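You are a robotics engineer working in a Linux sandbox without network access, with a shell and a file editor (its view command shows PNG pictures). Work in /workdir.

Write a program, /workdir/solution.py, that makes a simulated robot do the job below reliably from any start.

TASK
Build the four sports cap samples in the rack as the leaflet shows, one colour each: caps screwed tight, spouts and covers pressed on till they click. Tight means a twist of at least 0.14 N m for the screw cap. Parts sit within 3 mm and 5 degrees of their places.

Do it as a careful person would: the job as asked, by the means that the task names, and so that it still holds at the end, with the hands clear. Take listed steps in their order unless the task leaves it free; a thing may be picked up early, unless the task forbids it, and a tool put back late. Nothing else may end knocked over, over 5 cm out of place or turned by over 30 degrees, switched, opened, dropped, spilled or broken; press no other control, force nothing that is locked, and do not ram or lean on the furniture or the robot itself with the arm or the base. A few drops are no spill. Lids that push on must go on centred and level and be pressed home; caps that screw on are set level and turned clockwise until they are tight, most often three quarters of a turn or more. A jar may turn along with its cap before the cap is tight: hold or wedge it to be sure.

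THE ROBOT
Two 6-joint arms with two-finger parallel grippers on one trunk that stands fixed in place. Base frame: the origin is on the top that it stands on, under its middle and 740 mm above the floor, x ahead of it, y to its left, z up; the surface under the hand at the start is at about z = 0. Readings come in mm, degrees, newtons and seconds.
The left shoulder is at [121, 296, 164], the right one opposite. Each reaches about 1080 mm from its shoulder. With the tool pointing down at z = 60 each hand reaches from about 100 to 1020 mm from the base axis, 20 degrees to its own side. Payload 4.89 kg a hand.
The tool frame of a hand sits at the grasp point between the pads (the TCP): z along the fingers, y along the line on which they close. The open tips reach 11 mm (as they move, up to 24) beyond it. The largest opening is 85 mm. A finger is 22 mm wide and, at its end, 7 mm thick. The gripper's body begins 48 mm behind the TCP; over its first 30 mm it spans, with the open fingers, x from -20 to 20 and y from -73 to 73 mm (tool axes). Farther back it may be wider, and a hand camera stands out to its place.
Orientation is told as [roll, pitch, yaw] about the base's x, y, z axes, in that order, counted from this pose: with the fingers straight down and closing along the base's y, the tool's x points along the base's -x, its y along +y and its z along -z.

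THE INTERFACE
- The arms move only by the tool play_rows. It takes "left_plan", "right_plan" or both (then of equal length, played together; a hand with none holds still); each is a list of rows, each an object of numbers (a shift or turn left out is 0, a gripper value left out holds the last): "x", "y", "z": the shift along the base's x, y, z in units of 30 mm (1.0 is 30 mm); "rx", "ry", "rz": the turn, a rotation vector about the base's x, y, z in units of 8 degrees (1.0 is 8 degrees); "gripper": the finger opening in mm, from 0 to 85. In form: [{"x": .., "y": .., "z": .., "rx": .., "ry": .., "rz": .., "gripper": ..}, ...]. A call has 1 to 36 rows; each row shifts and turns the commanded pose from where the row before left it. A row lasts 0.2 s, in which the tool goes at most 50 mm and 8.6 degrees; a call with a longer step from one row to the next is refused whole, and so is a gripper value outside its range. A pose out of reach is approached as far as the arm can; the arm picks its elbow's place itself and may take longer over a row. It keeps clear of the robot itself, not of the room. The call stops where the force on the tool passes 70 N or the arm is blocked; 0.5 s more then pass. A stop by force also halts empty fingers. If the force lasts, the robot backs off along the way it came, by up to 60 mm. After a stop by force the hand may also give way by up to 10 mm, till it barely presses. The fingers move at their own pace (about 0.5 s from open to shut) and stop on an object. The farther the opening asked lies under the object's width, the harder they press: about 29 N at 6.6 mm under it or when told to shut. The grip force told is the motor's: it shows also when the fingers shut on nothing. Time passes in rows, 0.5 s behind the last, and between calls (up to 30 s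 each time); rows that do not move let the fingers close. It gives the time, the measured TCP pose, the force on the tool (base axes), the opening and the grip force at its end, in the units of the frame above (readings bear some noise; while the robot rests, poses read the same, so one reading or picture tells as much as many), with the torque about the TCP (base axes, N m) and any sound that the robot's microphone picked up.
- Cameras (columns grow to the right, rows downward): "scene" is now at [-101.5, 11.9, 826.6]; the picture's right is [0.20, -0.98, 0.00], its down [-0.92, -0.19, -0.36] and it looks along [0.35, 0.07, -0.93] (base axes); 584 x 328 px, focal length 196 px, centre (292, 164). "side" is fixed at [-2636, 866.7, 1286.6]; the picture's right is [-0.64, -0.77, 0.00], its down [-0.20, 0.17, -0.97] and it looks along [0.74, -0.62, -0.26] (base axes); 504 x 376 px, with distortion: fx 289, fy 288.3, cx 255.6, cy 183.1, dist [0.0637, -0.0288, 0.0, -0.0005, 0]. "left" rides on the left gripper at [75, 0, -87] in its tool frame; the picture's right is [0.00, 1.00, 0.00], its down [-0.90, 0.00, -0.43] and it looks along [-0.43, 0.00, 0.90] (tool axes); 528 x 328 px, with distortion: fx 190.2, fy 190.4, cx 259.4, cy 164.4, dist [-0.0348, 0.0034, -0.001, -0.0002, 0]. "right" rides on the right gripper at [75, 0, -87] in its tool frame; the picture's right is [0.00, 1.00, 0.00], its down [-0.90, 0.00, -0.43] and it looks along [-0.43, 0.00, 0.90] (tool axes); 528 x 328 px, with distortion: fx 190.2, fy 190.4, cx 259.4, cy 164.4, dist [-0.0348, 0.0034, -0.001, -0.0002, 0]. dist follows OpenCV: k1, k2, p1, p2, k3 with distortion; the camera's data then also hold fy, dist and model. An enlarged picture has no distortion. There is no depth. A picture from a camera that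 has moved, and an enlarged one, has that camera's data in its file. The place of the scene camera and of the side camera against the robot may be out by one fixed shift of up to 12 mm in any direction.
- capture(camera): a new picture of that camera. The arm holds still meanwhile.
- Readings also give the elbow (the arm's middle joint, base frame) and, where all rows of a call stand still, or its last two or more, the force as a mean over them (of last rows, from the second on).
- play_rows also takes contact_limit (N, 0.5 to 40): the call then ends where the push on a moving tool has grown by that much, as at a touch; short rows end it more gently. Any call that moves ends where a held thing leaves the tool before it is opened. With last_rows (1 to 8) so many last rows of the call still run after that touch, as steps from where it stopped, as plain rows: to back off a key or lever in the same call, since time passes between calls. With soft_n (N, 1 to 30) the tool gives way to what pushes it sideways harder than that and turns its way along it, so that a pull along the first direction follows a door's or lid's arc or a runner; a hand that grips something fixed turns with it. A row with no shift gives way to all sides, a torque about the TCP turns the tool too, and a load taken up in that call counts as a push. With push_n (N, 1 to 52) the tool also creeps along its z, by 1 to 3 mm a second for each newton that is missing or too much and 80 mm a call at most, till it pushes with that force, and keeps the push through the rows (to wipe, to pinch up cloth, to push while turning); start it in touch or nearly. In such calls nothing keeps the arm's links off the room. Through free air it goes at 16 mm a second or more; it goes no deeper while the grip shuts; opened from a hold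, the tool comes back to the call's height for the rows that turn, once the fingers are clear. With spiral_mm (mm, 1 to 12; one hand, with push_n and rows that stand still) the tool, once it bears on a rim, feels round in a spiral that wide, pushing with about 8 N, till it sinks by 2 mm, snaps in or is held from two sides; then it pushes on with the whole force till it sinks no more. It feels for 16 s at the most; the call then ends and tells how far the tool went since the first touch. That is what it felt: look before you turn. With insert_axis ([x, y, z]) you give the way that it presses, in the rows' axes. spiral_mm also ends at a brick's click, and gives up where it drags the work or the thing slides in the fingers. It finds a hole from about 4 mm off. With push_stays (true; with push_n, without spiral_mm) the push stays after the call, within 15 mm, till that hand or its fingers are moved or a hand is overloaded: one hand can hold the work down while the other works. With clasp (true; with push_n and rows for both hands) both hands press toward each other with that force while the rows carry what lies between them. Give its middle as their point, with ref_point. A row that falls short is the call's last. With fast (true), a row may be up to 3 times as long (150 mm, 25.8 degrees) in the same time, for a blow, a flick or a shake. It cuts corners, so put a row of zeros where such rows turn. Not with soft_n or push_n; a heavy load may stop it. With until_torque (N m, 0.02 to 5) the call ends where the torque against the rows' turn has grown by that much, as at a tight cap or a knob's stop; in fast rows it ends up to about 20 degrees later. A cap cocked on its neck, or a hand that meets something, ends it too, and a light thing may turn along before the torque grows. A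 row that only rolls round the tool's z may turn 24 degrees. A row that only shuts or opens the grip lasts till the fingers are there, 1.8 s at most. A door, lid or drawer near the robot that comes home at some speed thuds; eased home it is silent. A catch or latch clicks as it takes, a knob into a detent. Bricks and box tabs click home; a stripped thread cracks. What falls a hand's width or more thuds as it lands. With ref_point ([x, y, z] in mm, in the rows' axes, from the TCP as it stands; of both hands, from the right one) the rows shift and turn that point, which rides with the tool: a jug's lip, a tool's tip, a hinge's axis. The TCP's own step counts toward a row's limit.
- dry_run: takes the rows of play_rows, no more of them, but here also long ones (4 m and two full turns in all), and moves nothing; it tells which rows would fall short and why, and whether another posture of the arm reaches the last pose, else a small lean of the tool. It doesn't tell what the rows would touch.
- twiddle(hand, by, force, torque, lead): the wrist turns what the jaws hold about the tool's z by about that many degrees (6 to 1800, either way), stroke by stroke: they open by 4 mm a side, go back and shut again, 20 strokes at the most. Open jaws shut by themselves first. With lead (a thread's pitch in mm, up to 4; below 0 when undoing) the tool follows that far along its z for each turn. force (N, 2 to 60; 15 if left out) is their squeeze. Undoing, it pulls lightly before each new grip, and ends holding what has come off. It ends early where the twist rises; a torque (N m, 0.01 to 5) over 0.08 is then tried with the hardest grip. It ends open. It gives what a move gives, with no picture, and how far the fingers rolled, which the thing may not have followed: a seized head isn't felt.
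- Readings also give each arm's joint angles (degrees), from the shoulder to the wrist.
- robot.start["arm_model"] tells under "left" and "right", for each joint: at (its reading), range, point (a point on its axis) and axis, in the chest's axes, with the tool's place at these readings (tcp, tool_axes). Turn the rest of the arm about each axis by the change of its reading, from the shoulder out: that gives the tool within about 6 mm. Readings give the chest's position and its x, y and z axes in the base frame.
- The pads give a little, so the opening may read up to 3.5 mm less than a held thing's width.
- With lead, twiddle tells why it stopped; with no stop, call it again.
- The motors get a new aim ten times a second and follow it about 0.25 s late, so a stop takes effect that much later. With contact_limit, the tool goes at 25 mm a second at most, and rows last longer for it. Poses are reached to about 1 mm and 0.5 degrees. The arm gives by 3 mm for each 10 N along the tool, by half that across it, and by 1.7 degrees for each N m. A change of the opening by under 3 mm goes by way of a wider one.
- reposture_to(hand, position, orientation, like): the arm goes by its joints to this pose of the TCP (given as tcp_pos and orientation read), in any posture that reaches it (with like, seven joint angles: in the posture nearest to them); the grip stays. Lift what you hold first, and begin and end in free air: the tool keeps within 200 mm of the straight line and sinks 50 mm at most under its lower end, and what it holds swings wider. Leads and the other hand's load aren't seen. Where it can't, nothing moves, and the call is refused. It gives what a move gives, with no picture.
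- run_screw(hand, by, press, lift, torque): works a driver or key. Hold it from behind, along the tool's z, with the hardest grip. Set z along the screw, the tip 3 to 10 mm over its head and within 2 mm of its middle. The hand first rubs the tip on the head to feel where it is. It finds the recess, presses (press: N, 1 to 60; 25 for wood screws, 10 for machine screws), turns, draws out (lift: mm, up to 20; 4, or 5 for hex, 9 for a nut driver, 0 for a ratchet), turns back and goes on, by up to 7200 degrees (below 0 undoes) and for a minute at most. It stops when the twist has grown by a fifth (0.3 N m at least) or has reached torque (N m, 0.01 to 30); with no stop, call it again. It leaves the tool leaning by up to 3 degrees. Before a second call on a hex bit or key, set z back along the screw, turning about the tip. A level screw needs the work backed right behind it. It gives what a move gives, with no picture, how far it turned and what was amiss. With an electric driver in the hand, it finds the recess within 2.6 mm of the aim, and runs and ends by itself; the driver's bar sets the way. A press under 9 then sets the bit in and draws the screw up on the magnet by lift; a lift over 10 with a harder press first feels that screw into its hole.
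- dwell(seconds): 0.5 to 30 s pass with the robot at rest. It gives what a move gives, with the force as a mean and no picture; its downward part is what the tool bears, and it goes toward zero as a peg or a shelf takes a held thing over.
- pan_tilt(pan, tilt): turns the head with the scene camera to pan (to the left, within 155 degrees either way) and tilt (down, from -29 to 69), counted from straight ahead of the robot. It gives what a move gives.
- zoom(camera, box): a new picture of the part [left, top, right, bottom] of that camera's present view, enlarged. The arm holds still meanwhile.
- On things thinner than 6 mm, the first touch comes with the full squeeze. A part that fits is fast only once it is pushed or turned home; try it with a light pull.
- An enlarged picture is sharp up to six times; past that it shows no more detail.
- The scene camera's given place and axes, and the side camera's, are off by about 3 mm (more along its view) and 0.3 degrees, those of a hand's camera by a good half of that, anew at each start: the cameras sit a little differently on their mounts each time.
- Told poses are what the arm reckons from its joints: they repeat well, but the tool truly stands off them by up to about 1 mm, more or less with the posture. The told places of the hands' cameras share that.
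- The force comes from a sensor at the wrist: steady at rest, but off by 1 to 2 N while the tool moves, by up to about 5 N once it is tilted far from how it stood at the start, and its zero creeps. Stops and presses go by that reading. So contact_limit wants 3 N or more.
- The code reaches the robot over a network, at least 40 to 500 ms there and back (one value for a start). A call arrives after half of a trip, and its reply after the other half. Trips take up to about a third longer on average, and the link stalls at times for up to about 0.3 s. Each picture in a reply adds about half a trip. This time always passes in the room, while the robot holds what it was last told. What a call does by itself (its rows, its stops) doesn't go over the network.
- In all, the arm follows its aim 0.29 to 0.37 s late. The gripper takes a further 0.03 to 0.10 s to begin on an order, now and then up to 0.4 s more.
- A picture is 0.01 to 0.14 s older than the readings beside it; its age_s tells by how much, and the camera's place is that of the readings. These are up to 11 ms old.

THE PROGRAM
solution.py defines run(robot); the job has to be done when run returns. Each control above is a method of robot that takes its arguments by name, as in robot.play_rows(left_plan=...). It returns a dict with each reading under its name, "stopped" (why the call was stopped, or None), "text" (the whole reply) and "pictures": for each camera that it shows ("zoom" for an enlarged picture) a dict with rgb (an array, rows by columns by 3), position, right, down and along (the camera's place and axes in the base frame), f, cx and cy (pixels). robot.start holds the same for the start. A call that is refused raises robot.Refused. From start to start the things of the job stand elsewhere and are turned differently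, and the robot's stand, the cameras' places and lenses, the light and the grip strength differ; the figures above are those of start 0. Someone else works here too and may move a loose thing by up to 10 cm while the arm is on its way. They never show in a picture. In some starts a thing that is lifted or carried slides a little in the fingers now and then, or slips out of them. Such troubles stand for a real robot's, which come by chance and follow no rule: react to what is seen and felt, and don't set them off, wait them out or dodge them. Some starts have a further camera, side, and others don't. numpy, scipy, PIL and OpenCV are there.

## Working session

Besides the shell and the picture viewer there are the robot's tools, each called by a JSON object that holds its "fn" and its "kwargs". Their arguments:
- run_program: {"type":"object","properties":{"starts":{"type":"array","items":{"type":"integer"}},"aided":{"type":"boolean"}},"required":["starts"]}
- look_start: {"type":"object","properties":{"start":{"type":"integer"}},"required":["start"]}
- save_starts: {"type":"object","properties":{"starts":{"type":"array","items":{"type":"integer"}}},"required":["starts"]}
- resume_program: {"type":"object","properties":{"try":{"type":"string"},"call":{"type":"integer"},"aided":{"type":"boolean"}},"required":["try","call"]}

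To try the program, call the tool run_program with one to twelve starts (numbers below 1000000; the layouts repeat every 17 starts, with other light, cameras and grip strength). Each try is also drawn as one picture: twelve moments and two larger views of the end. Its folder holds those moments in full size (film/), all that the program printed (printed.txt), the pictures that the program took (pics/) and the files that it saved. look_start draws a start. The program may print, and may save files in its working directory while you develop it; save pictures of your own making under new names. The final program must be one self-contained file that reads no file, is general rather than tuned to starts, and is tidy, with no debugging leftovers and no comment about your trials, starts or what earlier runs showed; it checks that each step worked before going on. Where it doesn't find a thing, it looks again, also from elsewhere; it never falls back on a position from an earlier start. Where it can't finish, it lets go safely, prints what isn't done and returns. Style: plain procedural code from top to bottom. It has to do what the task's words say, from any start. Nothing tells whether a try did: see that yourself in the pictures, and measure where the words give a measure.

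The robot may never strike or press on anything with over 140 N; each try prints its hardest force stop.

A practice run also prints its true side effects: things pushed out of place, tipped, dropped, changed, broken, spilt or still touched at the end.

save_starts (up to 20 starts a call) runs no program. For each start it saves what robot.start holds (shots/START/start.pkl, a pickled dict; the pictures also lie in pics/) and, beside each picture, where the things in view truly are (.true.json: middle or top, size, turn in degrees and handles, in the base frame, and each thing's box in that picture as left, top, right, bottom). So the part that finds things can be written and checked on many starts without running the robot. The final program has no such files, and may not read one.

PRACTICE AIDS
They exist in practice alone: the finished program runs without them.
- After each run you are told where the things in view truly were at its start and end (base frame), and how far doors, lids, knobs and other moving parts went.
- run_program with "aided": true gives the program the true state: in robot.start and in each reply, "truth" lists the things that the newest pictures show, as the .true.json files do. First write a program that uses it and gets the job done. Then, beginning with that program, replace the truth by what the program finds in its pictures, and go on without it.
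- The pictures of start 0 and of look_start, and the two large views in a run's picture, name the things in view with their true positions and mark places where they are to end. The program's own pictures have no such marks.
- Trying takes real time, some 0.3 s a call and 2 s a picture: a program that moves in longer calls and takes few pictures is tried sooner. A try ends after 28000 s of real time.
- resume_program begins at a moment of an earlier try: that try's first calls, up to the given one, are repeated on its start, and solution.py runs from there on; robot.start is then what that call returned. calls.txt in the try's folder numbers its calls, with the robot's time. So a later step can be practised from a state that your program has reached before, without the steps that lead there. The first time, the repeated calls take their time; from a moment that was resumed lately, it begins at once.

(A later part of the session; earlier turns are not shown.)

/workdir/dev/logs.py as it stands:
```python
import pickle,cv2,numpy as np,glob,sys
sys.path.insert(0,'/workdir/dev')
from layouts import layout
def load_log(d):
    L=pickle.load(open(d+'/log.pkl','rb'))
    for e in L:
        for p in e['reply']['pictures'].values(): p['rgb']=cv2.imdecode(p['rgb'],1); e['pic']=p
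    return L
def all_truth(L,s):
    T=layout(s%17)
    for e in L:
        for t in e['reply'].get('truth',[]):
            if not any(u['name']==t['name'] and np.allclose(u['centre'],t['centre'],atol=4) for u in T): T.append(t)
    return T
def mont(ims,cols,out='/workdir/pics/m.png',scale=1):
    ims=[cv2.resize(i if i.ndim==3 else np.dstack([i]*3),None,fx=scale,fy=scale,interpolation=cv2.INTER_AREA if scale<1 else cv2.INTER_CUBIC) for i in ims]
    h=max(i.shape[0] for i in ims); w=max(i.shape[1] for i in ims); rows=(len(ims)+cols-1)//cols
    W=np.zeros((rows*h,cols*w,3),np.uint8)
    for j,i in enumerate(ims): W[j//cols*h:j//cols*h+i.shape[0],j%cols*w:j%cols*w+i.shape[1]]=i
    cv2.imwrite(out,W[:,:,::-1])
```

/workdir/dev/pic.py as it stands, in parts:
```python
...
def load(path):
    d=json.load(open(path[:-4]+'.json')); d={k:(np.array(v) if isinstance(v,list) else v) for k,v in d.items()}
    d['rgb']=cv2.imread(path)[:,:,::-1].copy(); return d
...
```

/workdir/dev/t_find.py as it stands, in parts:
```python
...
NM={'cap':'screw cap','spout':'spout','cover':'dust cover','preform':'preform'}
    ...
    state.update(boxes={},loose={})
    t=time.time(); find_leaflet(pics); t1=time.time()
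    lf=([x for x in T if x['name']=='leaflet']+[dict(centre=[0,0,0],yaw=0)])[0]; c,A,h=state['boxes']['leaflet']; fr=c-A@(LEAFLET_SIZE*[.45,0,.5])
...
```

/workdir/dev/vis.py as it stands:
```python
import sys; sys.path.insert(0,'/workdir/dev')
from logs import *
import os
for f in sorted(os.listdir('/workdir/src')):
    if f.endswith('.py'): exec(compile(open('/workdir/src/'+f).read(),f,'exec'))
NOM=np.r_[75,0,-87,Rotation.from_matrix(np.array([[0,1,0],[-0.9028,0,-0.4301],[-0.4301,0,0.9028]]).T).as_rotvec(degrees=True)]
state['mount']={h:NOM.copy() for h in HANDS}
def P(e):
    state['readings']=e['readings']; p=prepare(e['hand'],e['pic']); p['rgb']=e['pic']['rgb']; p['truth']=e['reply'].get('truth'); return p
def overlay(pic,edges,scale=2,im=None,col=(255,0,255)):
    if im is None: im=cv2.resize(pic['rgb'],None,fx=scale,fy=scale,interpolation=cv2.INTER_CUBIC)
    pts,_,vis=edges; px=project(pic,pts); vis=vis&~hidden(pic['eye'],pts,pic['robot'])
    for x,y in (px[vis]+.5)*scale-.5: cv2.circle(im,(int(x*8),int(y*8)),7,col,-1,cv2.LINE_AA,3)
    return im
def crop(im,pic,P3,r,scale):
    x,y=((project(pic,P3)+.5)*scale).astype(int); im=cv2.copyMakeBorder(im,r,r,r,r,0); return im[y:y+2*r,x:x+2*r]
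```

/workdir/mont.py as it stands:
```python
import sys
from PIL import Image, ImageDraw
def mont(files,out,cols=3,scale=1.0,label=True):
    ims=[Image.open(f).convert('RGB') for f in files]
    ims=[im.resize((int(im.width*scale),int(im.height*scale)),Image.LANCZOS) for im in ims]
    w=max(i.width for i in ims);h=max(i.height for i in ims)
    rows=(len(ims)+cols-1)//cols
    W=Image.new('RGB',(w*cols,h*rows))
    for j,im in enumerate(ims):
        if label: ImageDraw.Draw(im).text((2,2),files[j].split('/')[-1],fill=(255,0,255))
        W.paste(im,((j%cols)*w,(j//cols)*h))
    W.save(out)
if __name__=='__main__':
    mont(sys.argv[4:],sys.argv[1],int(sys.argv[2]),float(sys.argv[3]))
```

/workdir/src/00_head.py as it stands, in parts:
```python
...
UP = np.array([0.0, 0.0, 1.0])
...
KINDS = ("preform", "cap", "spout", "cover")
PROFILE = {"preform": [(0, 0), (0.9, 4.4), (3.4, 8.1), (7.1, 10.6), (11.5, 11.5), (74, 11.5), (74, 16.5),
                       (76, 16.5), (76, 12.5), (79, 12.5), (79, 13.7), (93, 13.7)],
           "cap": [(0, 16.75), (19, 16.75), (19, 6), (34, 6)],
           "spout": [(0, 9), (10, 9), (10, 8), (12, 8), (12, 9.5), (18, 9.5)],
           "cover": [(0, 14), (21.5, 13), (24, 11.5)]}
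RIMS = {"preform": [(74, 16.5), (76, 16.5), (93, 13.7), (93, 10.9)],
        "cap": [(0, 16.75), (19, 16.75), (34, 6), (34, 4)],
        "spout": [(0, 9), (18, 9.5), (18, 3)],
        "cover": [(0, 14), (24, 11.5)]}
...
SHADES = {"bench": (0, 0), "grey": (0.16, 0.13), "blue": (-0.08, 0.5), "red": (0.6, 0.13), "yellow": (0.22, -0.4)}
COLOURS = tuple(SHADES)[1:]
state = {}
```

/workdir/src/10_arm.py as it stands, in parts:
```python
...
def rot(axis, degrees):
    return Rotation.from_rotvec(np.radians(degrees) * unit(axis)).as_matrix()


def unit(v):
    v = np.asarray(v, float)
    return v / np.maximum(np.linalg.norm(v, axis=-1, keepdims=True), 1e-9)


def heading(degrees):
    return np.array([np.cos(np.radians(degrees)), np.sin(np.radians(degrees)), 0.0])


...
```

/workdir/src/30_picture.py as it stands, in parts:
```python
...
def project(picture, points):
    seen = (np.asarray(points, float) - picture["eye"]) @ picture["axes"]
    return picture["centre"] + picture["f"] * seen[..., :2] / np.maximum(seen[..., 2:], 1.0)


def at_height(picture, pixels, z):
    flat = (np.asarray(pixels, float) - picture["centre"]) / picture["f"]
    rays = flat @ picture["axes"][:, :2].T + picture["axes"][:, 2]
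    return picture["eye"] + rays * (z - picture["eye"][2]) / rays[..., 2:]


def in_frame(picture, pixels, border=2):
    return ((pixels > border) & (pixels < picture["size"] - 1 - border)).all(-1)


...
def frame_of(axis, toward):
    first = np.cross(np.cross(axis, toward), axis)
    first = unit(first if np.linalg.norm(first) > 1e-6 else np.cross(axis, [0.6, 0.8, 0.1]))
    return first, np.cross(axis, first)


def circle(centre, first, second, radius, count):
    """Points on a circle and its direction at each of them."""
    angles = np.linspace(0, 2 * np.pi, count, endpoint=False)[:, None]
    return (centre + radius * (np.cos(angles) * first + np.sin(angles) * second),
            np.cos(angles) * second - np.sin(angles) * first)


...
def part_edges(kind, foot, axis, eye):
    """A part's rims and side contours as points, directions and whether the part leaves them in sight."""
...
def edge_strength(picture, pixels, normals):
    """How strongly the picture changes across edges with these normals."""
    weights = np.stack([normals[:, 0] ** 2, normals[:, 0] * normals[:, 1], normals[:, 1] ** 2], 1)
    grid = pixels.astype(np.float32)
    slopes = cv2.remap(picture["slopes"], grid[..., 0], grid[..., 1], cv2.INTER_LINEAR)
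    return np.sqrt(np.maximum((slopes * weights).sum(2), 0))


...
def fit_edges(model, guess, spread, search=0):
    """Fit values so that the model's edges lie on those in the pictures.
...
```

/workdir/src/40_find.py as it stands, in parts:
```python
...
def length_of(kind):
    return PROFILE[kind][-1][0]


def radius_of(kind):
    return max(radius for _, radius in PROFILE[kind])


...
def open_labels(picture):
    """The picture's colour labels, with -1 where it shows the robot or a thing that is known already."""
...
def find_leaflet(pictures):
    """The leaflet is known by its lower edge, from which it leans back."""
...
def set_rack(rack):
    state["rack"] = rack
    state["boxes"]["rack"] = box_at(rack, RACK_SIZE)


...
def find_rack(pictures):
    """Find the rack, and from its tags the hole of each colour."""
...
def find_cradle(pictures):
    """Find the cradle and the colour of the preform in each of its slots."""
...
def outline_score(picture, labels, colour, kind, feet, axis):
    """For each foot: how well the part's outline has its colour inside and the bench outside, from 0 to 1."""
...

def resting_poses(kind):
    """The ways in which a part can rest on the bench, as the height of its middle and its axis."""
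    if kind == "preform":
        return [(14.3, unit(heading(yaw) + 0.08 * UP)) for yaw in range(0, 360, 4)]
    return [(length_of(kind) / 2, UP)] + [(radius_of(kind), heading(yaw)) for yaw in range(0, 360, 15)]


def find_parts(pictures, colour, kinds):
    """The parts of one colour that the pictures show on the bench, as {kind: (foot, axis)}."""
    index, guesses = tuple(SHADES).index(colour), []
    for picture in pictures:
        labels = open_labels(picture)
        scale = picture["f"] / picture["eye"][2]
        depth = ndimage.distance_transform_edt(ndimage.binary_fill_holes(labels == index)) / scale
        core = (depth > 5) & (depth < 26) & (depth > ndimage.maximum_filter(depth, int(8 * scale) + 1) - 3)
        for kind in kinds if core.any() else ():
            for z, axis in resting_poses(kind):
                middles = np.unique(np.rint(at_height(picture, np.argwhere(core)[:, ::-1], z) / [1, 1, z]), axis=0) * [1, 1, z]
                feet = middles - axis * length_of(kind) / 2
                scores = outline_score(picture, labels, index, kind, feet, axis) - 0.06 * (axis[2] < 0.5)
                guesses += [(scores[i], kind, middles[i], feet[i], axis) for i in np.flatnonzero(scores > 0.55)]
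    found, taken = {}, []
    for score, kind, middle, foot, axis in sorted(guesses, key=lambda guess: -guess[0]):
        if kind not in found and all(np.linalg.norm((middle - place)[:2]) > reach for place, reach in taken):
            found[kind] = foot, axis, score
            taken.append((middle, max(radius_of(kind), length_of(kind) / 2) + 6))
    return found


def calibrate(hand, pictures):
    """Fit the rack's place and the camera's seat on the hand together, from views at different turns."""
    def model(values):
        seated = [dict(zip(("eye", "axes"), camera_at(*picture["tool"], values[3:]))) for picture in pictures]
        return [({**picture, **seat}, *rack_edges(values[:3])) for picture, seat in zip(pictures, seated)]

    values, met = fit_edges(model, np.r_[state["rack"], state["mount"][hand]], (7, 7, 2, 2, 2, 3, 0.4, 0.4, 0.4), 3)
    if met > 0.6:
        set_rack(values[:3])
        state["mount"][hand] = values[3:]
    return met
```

View /workdir/pics/m.png

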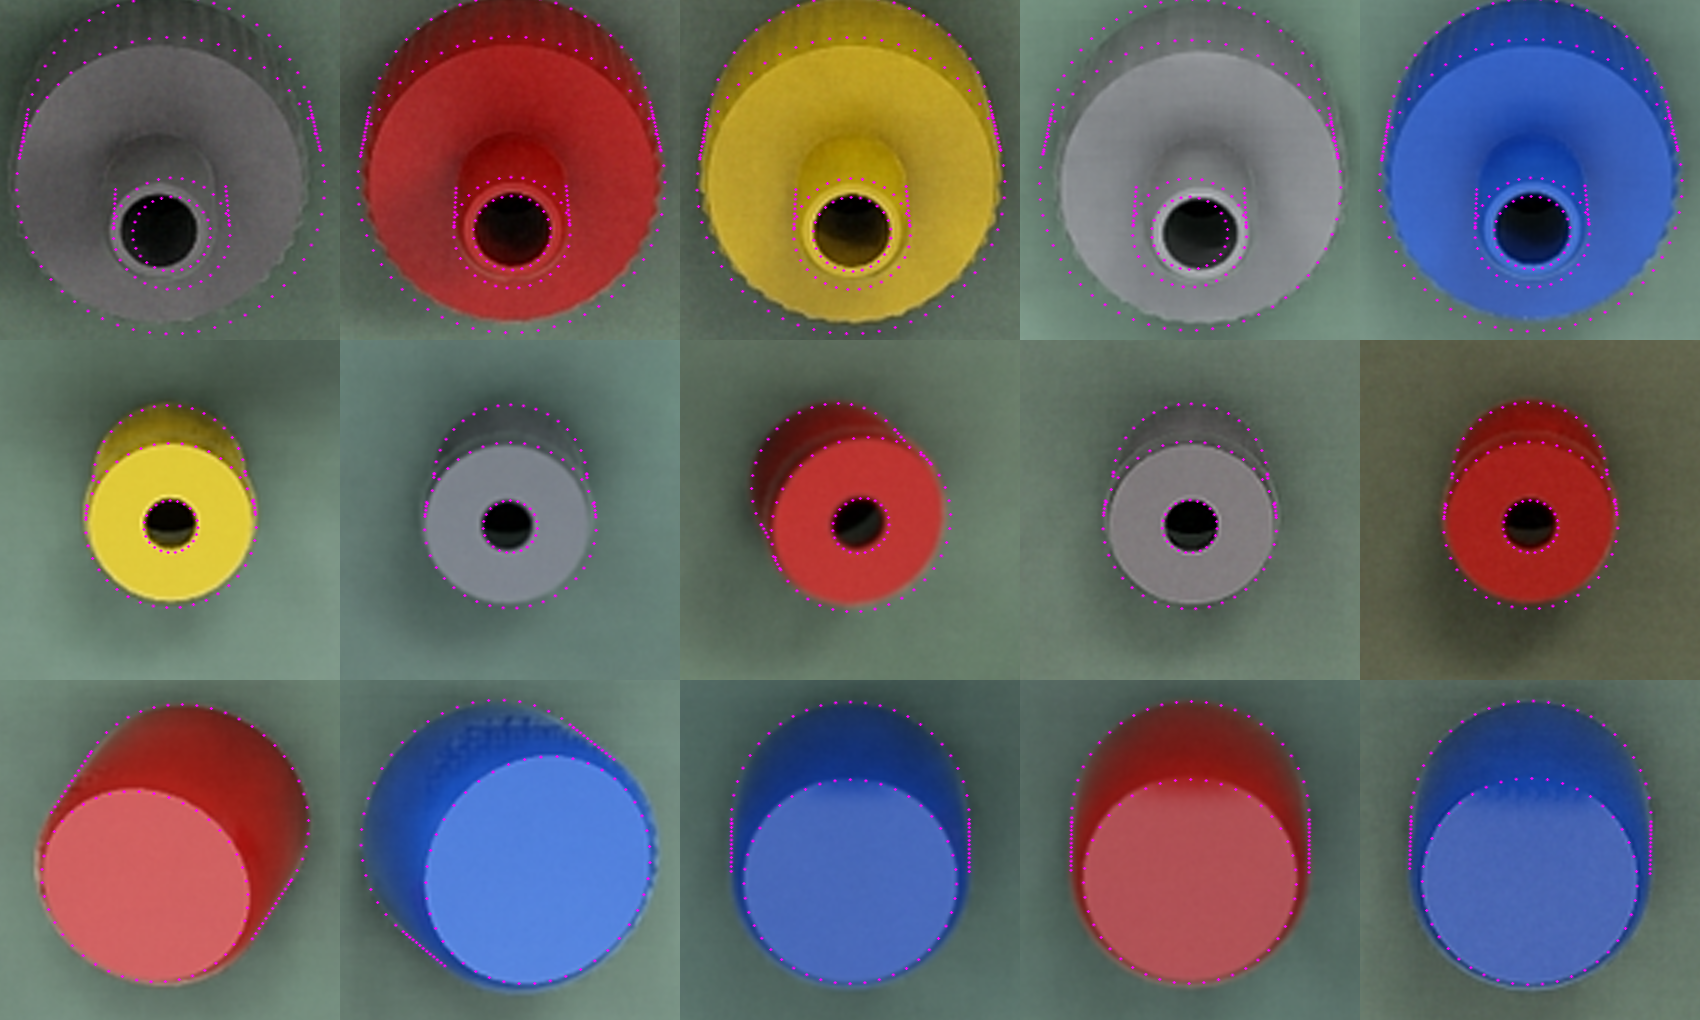

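```bash
cd /workdir && ls runs/ | tr '\n' ' '; ls runs/020_start4/pics runs/022_start4/pics runs/009*/pics runs/010*/pics | grep png | tr '\n' ' '; python3 mont.py pics/m.png 4 0.8 $(ls runs/020_start4/pics/*zoom*.png runs/022_start4/pics/*zoom*.png runs/009*/pics/*zoom*.png runs/010*/pics/*zoom*.png | head -16)
```

```text
002_start0 003_start4 004_start4 005_start4 006_start4 007_start4 008_start4 009_start4 010_start4 011_start4 012_start4 013_start4 014_start4 015_start4 016_start4 017_start4 018_start4 019_start4 020_start4 021_start4 022_start4 023_start4 024_start4 025_start0 025_start14 025_start5 025_start7 026_start0 026_start14 026_start16 026_start2 026_start3 026_start5 026_start6 026_start7 035_right.png 041_right.png 046_right.png 052_zoom.png 056_zoom.png 058_zoom.png 061_zoom.png 063_zoom.png 065_zoom.png 068_zoom.png 070_zoom.png 072_zoom.png 075_zoom.png 035_right.png 041_right.png 047_zoom.png 050_zoom.png 053_zoom.png 055_zoom.png 057_zoom.png 060_zoom.png 062_zoom.png 065_zoom.png 068_zoom.png 071_zoom.png 175_right.png 188_left.png 190_zoom.png 194_zoom.png 195_left.png 197_left.png 198_zoom.png 203_zoom.png 204_left.png 220_left.png 222_zoom.png 224_left.png 226_zoom.png 230_zoom.png 231_left.png 234_left.png 235_zoom.png 239_zoom.png 240_left.png 243_left.png 245_left.png 247_left.png 249_left.png 251_left.png 254_left.png 256_left.png 258_left.png 260_left.png 262_left.png 264_left.png 266_left.png 268_left.png 270_left.png 272_left.png 274_left.png 276_left.png 279_left.png 281_left.png 285_left.png 286_zoom.png 
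```

View /workdir/pics/m.png

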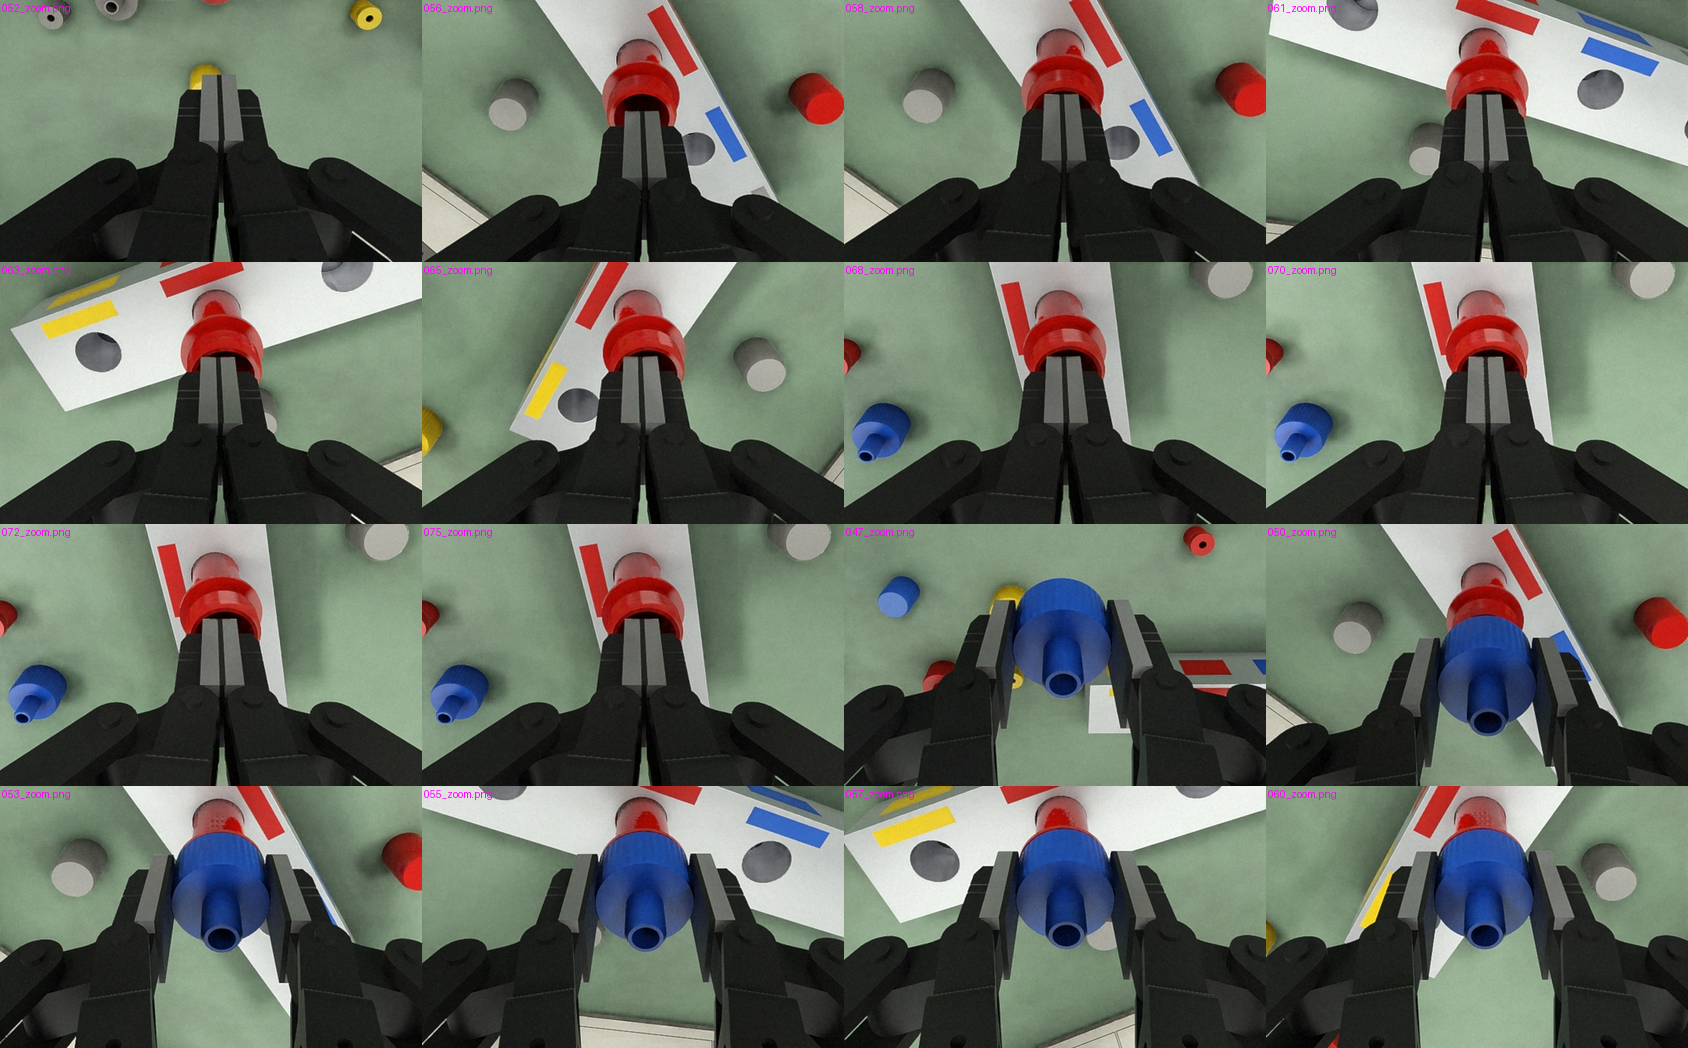

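```bash
cd /workdir && cat > dev/heat.py <<'E'
def heat(items,kind,rmax,hs):
    rs=np.arange(1,rmax,.05); H=np.zeros((len(hs),len(rs))); N=H*0+1e-6
    for p,foot,axis in items:
        a,b=frame_of(axis,p['eye']-foot)
        for i,h in enumerate(hs):
            ring,d=circle(foot*0,a,b,1.,72); pts=foot+h*axis+rs[:,None,None]*ring
            px=project(p,pts); mid=pts[len(rs)//2]; al=unit(project(p,mid+.1*d)-project(p,mid)); n=al@[[0,1],[-1,0]]
            st=edge_strength(p,px,n); ok=in_frame(p,px)
            H[i]+=(st/(st+.03)*ok).sum(1); N[i]+=ok.sum(1)
    return rs,H/N
def show(rs,hs,H,name):
    mx=(H==ndimage.maximum_filter(H,(7,11)))&(H>np.percentile(H,90))
    print(name,[(round(float(hs[i]),2),round(float(rs[j]),2),round(float(H[i,j]),2)) for i,j in sorted(np.argwhere(mx).tolist(),key=lambda ij:-H[ij[0],ij[1]])[:8]])
    im=cv2.applyColorMap((255*H/H.max()).astype(np.uint8)[::-1],cv2.COLORMAP_VIRIDIS)[:,:,::-1]
    return cv2.resize(im,(len(rs),int((hs[-1]-hs[0])*20)))
E
cat > dev/t_heat.py <<'E'
exec(open('/workdir/dev/vis.py').read()); exec(open('/workdir/dev/heat.py').read())
keep=pickle.load(open('/tmp/keep.pkl','rb'))
PROFILE['cap']=[(0,16.75),(17.8,16.75),(19,15.6),(19,5.8),(33.2,5.8),(34,5)]; RIMS['cap']=[(0,16.75),(19,15.6),(34,5),(34,3.8)]
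PROFILE['spout']=[(0,9),(10,9),(10,8),(12,8),(12,9.5),(17.4,9.5),(18,9)]; RIMS['spout']=[(0,9),(18,9),(18,2.7)]
ims=[];ov=[]
for kind in KINDS[1:]:
    items=[]
    for k,p,v in keep:
        if k==kind:
            v,m=fit_edges(lambda v:[(p,*part_edges(k,np.r_[v,0],UP,p['eye']))],v,(4,4),2); print(k,round(m,2),end=' '); items.append((p,np.r_[v,0],UP))
            if len(items)<6: ov.append(crop(overlay(p,part_edges(k,np.r_[v,0],UP,p['eye']),3),p,np.r_[v,12],185,3))
    hs=np.arange(-2,38,.25); rs,H=heat(items,kind,19,hs); ims.append(show(rs,hs,H,kind))
mont(ims,3)
E
python3 dev/t_heat.py
```

```text
cap 0.79 cap 0.81 cap 0.86 cap 0.82 cap 0.79 cap 0.74 cap 0.78 cap 0.87 cap 0.78 cap 0.83 cap 0.75 cap 0.75 cap 0.84 cap 0.73 cap 0.77 cap 0.79 cap 0.73 cap 0.83 cap 0.67 cap 0.83 cap 0.82 cap 0.83 cap [(33.75, 3.85, 0.94), (30.5, 3.15, 0.85), (25.0, 1.4, 0.81), (19.0, 15.65, 0.8), (21.25, 1.0, 0.77), (19.5, 6.1, 0.64), (25.75, 6.1, 0.64)]
spout 0.95 spout 0.82 spout 0.87 spout 0.84 spout 0.9 spout 0.91 spout 0.94 spout 0.91 spout [(18.0, 2.75, 0.95), (15.25, 2.2, 0.9), (18.0, 9.05, 0.86), (23.0, 1.35, 0.83), (15.0, 9.85, 0.76), (9.5, 1.0, 0.74), (-1.25, 8.75, 0.62)]
cover 0.66 cover 0.65 cover 0.8 cover 0.67 cover 0.82 cover 0.92 cover 0.68 cover [(23.5, 11.6, 0.83), (21.0, 13.05, 0.72), (1.0, 14.05, 0.56)]
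```

View /workdir/pics/m.png

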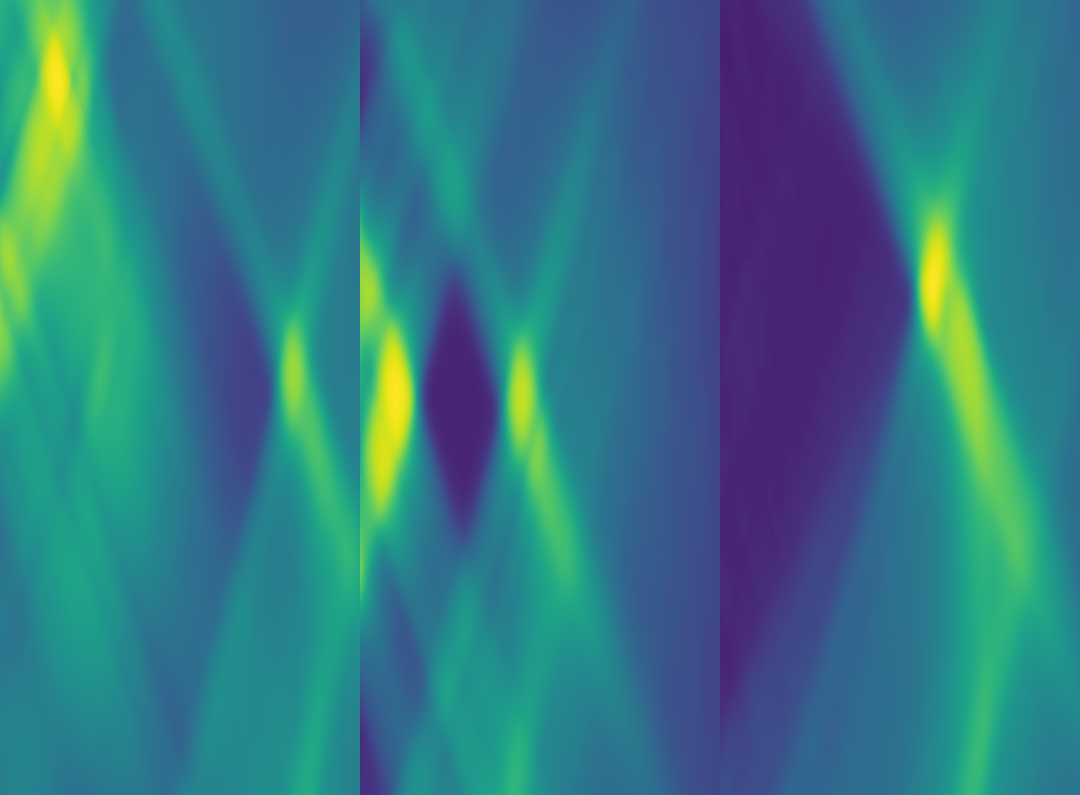

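```bash
cd /workdir && python3 - <<'E'
p='/workdir/src/00_head.py'; s=open(p).read()
old=s[s.index('           "cap": [(0, 16.75), (19, 16.75), (19, 6)'):s.index('RACK_SIZE')]
new='''           "cap": [(0, 16.75), (17.8, 16.75), (19, 15.65), (19, 6), (33, 6), (34, 5.1)],
           "spout": [(0, 8.8), (10, 8.8), (10, 8), (12, 8), (12, 9.5), (17.4, 9.5), (18, 9.05)],
           "cover": [(0, 14), (21.5, 13), (24, 11.5)]}
RIMS = {"preform": [(74, 16.5), (76, 16.5), (93, 13.7), (93, 10.9)],
        "cap": [(0, 16.75), (0, 14.2), (19, 15.65), (34, 5.1), (34, 3.85)],
        "spout": [(0, 8.8), (0, 6.2), (18, 9.05), (18, 2.75)],
        "cover": [(0, 14), (0, 12.8), (24, 11.5)]}
'''
open(p,'w').write(s.replace(old,new))
p='/workdir/src/40_find.py'; s=open(p).read()
old=s[s.index('def resting_poses'):s.index('def calibrate')]
new='''def resting_poses(kind):
    """The ways in which a part can rest on the bench: a bias, the height of its middle, the axes it may have."""
    if kind == "preform":
        return [(0.0, 14.3, [unit(heading(yaw) + 0.08 * UP) for yaw in range(0, 360, 4)])]
    return [(0.12, length_of(kind) / 2, [UP]), (0.0, length_of(kind) / 2, [-UP]),
            (0.0, radius_of(kind), [heading(yaw) for yaw in range(0, 360, 15)])]


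def fit_part(picture, kind, foot, axis, spread=(3, 3, 6)):
    """Shift and turn a resting part onto its edges. Gives its foot and axis, and the share of edges met."""
    def pose(values):
        turned = rot(UP, values[2]) @ axis
        return foot + np.r_[values[:2], 0] + (axis - turned) * length_of(kind) / 2, turned

    values, met = fit_edges(lambda v: [(picture, *part_edges(kind, *pose(v), picture["eye"]))], np.zeros(3), spread, 2)
    return *pose(values), met


def find_parts(pictures, colour):
    """The parts of one colour that the pictures show on the bench, as {kind: (foot, axis)}."""
    index, guesses = tuple(SHADES).index(colour), []
    for picture in pictures:
        labels = open_labels(picture)
        scale = picture["f"] / picture["eye"][2]
        depth = ndimage.distance_transform_edt(ndimage.binary_fill_holes(labels == index)) / scale
        cores, count = ndimage.label((depth > 5) & (depth > ndimage.maximum_filter(depth, int(8 * scale) + 1) - 3))
        for pixels in (np.argwhere(cores == i + 1)[:, ::-1] for i in range(count)):
            span = np.linalg.norm(np.ptp(pixels, axis=0)) / scale
            pixels = pixels[::1 + len(pixels) // 150]
            for kind in KINDS[:1] if 40 < span < 120 else KINDS[1:] if span <= 40 else ():
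                for bias, z, axes in resting_poses(kind):
                    feet = [at_height(picture, pixels, z) - axis * length_of(kind) / 2 for axis in axes]
                    scores = np.array([outline_score(picture, labels, index, kind, *pose) for pose in zip(feet, axes)])
                    i, j = np.unravel_index(np.argmax(scores), scores.shape)
                    if scores[i, j] > 0.55:
                        foot, axis, met = fit_part(picture, kind, feet[i][j], axes[i])
                        guesses.append((scores[i, j] + met + bias, kind, foot, axis))
    found, taken = {}, []
    for score, kind, foot, axis in sorted(guesses, key=lambda guess: -guess[0]):
        middle = foot + axis * length_of(kind) / 2
        if score > 1.15 and kind not in found and all(np.hypot(*(middle - place)[:2]) > 20 for place in taken):
            found[kind] = foot, axis, score
            taken.append(middle)
    state['dbg']=guesses
    return found


'''
open(p,'w').write(s.replace(old,new))
p='/workdir/dev/t_find.py'; s=open(p).read()
s=s[:s.index("    t=time.time(); find_leaflet")]+'''    find_leaflet(pics); find_rack(pics); find_cradle(pics); print('start',s)
    for col in COLOURS:
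        t=time.time(); F=find_parts(pics,col); out=''
        for k in KINDS[1:]:
            if k in F:
                c=F[k][0]+F[k][1]*length_of(k)/2
                d=min(np.linalg.norm(np.array(x['centre'][:2])-c[:2]) for x in T if x['name']==NM[k])
                near=[g for g in state['dbg'] if np.linalg.norm((g[2]+g[3]*length_of(g[1])/2-c)[:2])<20 and (g[1]!=k or abs(g[3][2]-F[k][1][2])>.5)]+[(0,'',0,UP)]
                g=max(near,key=lambda g:g[0])
                out+=f' {k} {F[k][2]:.2f} err {d:.0f} ax {F[k][1][2]:.0f} (2nd {g[1]} {g[3][2]:.0f} {g[0]:.2f})|'
            else: out+=f' {k} MISSING |'
        print('   ',col,out,'PREFORM' if 'preform' in F else '','%.1fs'%(time.time()-t))
'''
open(p,'w').write(s)
E
python3 dev/t_find.py 0 2 3 5 > /tmp/a.txt & python3 dev/t_find.py 6 7 14 16 > /tmp/b.txt; wait; cat /tmp/a.txt /tmp/b.txt
```

```text
start 0
    grey  cap 1.66 err 2 ax 1 (2nd cover 0 1.62)| spout 1.98 err 2 ax 1 (2nd spout -1 1.62)| cover 1.70 err 3 ax 1 (2nd cover -1 1.34)|  5.3s
    blue  cap 1.82 err 2 ax 1 (2nd spout 1 1.49)| spout 2.01 err 2 ax 1 (2nd spout -1 1.58)| cover 2.01 err 2 ax 1 (2nd cover -1 1.58)|  2.3s
    red  cap 1.64 err 3 ax 1 (2nd cover 0 1.40)| spout 1.92 err 3 ax 1 (2nd spout 0 1.57)| cover 1.89 err 3 ax 1 (2nd cover -1 1.43)|  2.4s
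    yellow  cap 1.63 err 2 ax 1 (2nd cap -1 1.51)| spout 1.88 err 3 ax 1 (2nd spout -1 1.50)| cover 1.71 err 2 ax 1 (2nd cover -1 1.54)|  2.2s
start 2
    grey  cap MISSING | spout 1.81 err 2 ax 1 (2nd spout -1 1.40)| cover 1.65 err 69 ax 1 (2nd cover -1 1.47)|  4.1s
    blue  cap 1.89 err 4 ax 1 (2nd cap -1 1.46)| spout 2.05 err 3 ax 1 (2nd spout -1 1.58)| cover 1.94 err 5 ax 1 (2nd cover -1 1.58)|  2.3s
    red  cap 1.58 err 2 ax 1 (2nd cap -1 1.44)| spout 2.05 err 2 ax 1 (2nd spout -1 1.57)| cover 1.87 err 1 ax 1 (2nd cover -1 1.58)|  2.5s
    yellow  cap 1.75 err 4 ax 1 (2nd cap -1 1.51)| spout 1.94 err 2 ax 1 (2nd spout 0 1.60)| cover 1.98 err 3 ax 1 (2nd cover 0 1.67)|  3.1s
start 3
    grey  cap 1.75 err 2 ax 1 (2nd cover 0 1.52)| spout 2.02 err 3 ax 1 (2nd spout -1 1.57)| cover 1.69 err 1 ax 1 (2nd spout 0 1.57)|  5.7s
    blue  cap 1.71 err 1 ax 1 (2nd cap -1 1.44)| spout 2.08 err 2 ax 1 (2nd spout 0 1.65)| cover 1.97 err 3 ax 1 (2nd cover -1 1.69)|  2.9s
    red  cap 1.68 err 3 ax 1 (2nd cap -1 1.42)| spout 1.97 err 3 ax 1 (2nd spout -1 1.53)| cover 1.77 err 1 ax 1 (2nd cover -1 1.39)|  2.9s
    yellow  cap 1.73 err 1 ax 1 (2nd cap -1 1.36)| spout 1.77 err 1 ax 1 (2nd spout -1 1.50)| cover 2.03 err 1 ax 1 (2nd cover -1 1.52)|  2.6s
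start 5
    grey  cap 1.59 err 2 ax 1 (2nd cover 0 1.53)| spout 2.03 err 3 ax 1 (2nd spout -1 1.51)| cover 1.73 err 3 ax 1 (2nd cover -1 1.39)|  5.6s
    blue  cap 1.78 err 2 ax 1 (2nd cap -1 1.50)| spout 1.88 err 2 ax 1 (2nd spout 0 1.66)| cover 1.99 err 2 ax 1 (2nd cover -1 1.49)|  2.5s
    red  cap 1.78 err 1 ax 1 (2nd cap -1 1.42)| spout 1.92 err 1 ax 1 (2nd spout 0 1.58)| cover 1.60 err 2 ax 1 (2nd cover -1 1.38)|  2.8s
    yellow  cap 1.75 err 1 ax 1 (2nd cap -1 1.47)| spout 1.79 err 1 ax 1 (2nd spout 0 1.67)| cover 1.63 err 72 ax 1 (2nd cover -1 1.58)|  2.3s
start 6
    grey  cap 1.74 err 4 ax 1 (2nd cover 0 1.53)| spout 1.97 err 1 ax 1 (2nd spout -1 1.65)| cover 1.77 err 4 ax 1 (2nd spout 0 1.53)|  5.6s
    blue  cap 1.80 err 3 ax 1 (2nd cap -1 1.48)| spout 2.04 err 3 ax 1 (2nd spout -1 1.56)| cover 2.03 err 4 ax 1 (2nd spout -1 1.56)|  2.4s
    red  cap 1.78 err 3 ax 1 (2nd cap -1 1.49)| spout 1.95 err 2 ax 1 (2nd spout 0 1.51)| cover 1.69 err 2 ax 1 (2nd cover -1 1.42)|  1.9s
    yellow  cap 1.71 err 2 ax 1 (2nd cap -1 1.44)| spout 1.88 err 3 ax 1 (2nd spout 0 1.71)| cover 1.76 err 2 ax 1 (2nd cover -1 1.68)|  2.1s
start 7
    grey  cap 1.63 err 2 ax 1 (2nd cover 0 1.63)| spout 1.96 err 1 ax 1 (2nd spout -1 1.56)| cover 1.74 err 2 ax 1 (2nd cover -1 1.44)|  5.9s
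    blue  cap 1.92 err 0 ax 1 (2nd cap -1 1.48)| spout 2.05 err 3 ax 1 (2nd spout 0 1.69)| cover 2.01 err 0 ax 1 (2nd cover -1 1.62)|  2.3s
    red  cap 1.66 err 3 ax 1 (2nd cap -1 1.44)| spout 1.95 err 1 ax 1 (2nd spout 0 1.61)| cover 1.85 err 2 ax 1 (2nd cover -1 1.46)|  2.2s
    yellow  cap 1.60 err 1 ax 1 (2nd cap -1 1.53)| spout 1.95 err 2 ax 1 (2nd spout 0 1.72)| cover 1.66 err 4 ax 1 (2nd cover 0 1.53)|  2.5s
start 14
    grey  cap MISSING | spout 1.97 err 2 ax 1 (2nd spout -1 1.48)| cover 1.66 err 83 ax 1 (2nd cap 1 1.61)|  4.9s
    blue  cap 1.83 err 2 ax 1 (2nd cap -1 1.46)| spout 2.05 err 1 ax 1 (2nd spout 0 1.70)| cover 1.79 err 2 ax 1 (2nd cover -1 1.51)|  2.4s
    red  cap 1.77 err 3 ax 1 (2nd cap -1 1.40)| spout 1.88 err 3 ax 1 (2nd spout -1 1.47)| cover 1.90 err 2 ax 1 (2nd cover 0 1.55)|  2.1s
    yellow  cap 1.65 err 1 ax 1 (2nd cap -1 1.43)| spout 1.95 err 3 ax 1 (2nd spout 0 1.70)| cover 1.75 err 3 ax 1 (2nd cover -1 1.71)|  3.0s
start 16
    grey  cap 1.76 err 1 ax 1 (2nd cover 1 1.66)| spout 2.02 err 1 ax 1 (2nd spout -1 1.64)| cover 1.70 err 0 ax 1 (2nd cover -1 1.38)|  6.0s
    blue  cap 1.80 err 1 ax 1 (2nd cap -1 1.51)| spout 2.04 err 1 ax 1 (2nd spout 0 1.57)| cover 2.01 err 0 ax 1 (2nd cover -1 1.58)|  2.3s
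    red  cap 1.69 err 1 ax 1 (2nd cap -1 1.44)| spout 1.96 err 1 ax 1 (2nd spout 0 1.62)| cover 1.73 err 2 ax 1 (2nd cover -1 1.43)|  2.2s
    yellow  cap 1.68 err 1 ax 1 (2nd cap -1 1.48)| spout 1.83 err 1 ax 1 (2nd spout 0 1.64)| cover 1.90 err 1 ax 1 (2nd cover 0 1.62)|  3.4s
```

```bash
cd /workdir && cat > dev/t_case.py <<'E'
exec(open('/workdir/dev/vis.py').read())
def sample_capsules(): return []
ims=[]
for s,col in ((2,'grey'),(5,'yellow'),(14,'grey')):
    L=load_log(f'/workdir/runs/026_start{s}'); T=all_truth(L,s)
    pics=[P(e) for e in L if e['note']=='survey']
    state.update(boxes={},loose={})
    find_leaflet(pics); find_rack(pics); find_cradle(pics); F=find_parts(pics,col)
    print(s,[(g[1],round(g[0],2),g[2].round().tolist(),round(g[3][2])) for g in sorted(state['dbg'],key=lambda g:-g[0]) if g[3][2]>.9][:16])
    print([(t['name'],t['centre'][:2]) for t in T if t['name'] in('screw cap','dust cover')])
    pl=[]
    for g in sorted(state['dbg'],key=lambda g:-g[0]):
        if g[3][2]>.9 and g[0]>1.4 and all(np.linalg.norm(g[2]-q)>20 for q in pl): pl.append(g[2])
    for q in pl:
        for p in pics:
            if in_frame(p,project(p,q+[0,0,12]),0): ims.append(crop(cv2.resize(p['rgb'],None,fx=4,fy=4,interpolation=cv2.INTER_CUBIC),p,q+[0,0,12],100,4))
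mont(ims,8)
E
python3 dev/t_case.py
```

```text
2 [('spout', np.float64(1.81), [383.0, -38.0, 0.0], 1), ('spout', np.float64(1.78), [384.0, -40.0, 0.0], 1), ('cover', np.float64(1.65), [173.0, -67.0, 0.0], 1), ('spout', np.float64(1.6), [384.0, -38.0, 0.0], 1), ('cover', np.float64(1.48), [170.0, -59.0, 0.0], 1), ('cover', np.float64(1.42), [165.0, 128.0, 0.0], 1), ('spout', np.float64(1.4), [180.0, -68.0, 0.0], 1), ('cap', np.float64(1.37), [173.0, -64.0, 0.0], 1), ('spout', np.float64(1.14), [166.0, 131.0, 0.0], 1), ('cap', np.float64(1.11), [194.0, -132.0, 0.0], 1), ('spout', np.float64(1.02), [166.0, 131.0, 0.0], 1)]
[('screw cap', [176.0, -64.0]), ('dust cover', [168.0, 130.0]), ('screw cap', [342.0, -145.0]), ('dust cover', [336.0, 155.0]), ('screw cap', [367.0, 94.0]), ('dust cover', [193.0, -133.0]), ('screw cap', [329.0, -69.0]), ('dust cover', [301.0, -270.0])]
5 [('spout', np.float64(1.79), [162.0, -155.0, 0.0], 1), ('spout', np.float64(1.76), [164.0, -158.0, 0.0], 1), ('cap', np.float64(1.75), [88.0, -215.0, 0.0], 1), ('cover', np.float64(1.63), [449.0, 148.0, 0.0], 1), ('cap', np.float64(1.58), [86.0, -214.0, 0.0], 1), ('cover', np.float64(1.57), [450.0, 146.0, 0.0], 1), ('spout', np.float64(1.41), [95.0, -213.0, 0.0], 1), ('cap', np.float64(1.26), [450.0, 151.0, 0.0], 1), ('cap', np.float64(1.19), [452.0, 149.0, 0.0], 1)]
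[('screw cap', [370.0, 14.0]), ('dust cover', [196.0, 68.0]), ('screw cap', [311.0, -171.0]), ('dust cover', [345.0, -75.0]), ('screw cap', [292.0, -288.0]), ('dust cover', [382.0, 176.0]), ('screw cap', [88.0, -214.0])]
14 [('spout', np.float64(1.97), [274.0, -361.0, 0.0], 1), ('spout', np.float64(1.73), [277.0, -363.0, 0.0], 1), ('cover', np.float64(1.66), [349.0, 91.0, 0.0], 1), ('cover', np.float64(1.64), [286.0, -121.0, 0.0], 1), ('cap', np.float64(1.61), [340.0, 87.0, -0.0], 1), ('cap', np.float64(1.56), [341.0, 89.0, 0.0], 1), ('cap', np.float64(1.53), [338.0, 87.0, 0.0], 1), ('cover', np.float64(1.42), [287.0, -122.0, 0.0], 1), ('cover', np.float64(1.28), [340.0, 83.0, -0.0], 1), ('cover', np.float64(1.27), [341.0, 92.0, 0.0], 1), ('spout', np.float64(1.2), [90.0, 479.0, 0.0], 1), ('cap', np.float64(1.12), [276.0, -178.0, 0.0], 1), ('spout', np.float64(1.02), [291.0, -126.0, 0.0], 1)]
[('screw cap', [340.0, 88.0]), ('dust cover', [285.0, -120.0]), ('screw cap', [150.0, -198.0]), ('dust cover', [397.0, 2.0]), ('screw cap', [42.0, -233.0]), ('dust cover', [272.0, -178.0]), ('screw cap', [301.0, -47.0]), ('dust cover', [291.0, 31.0])]
```

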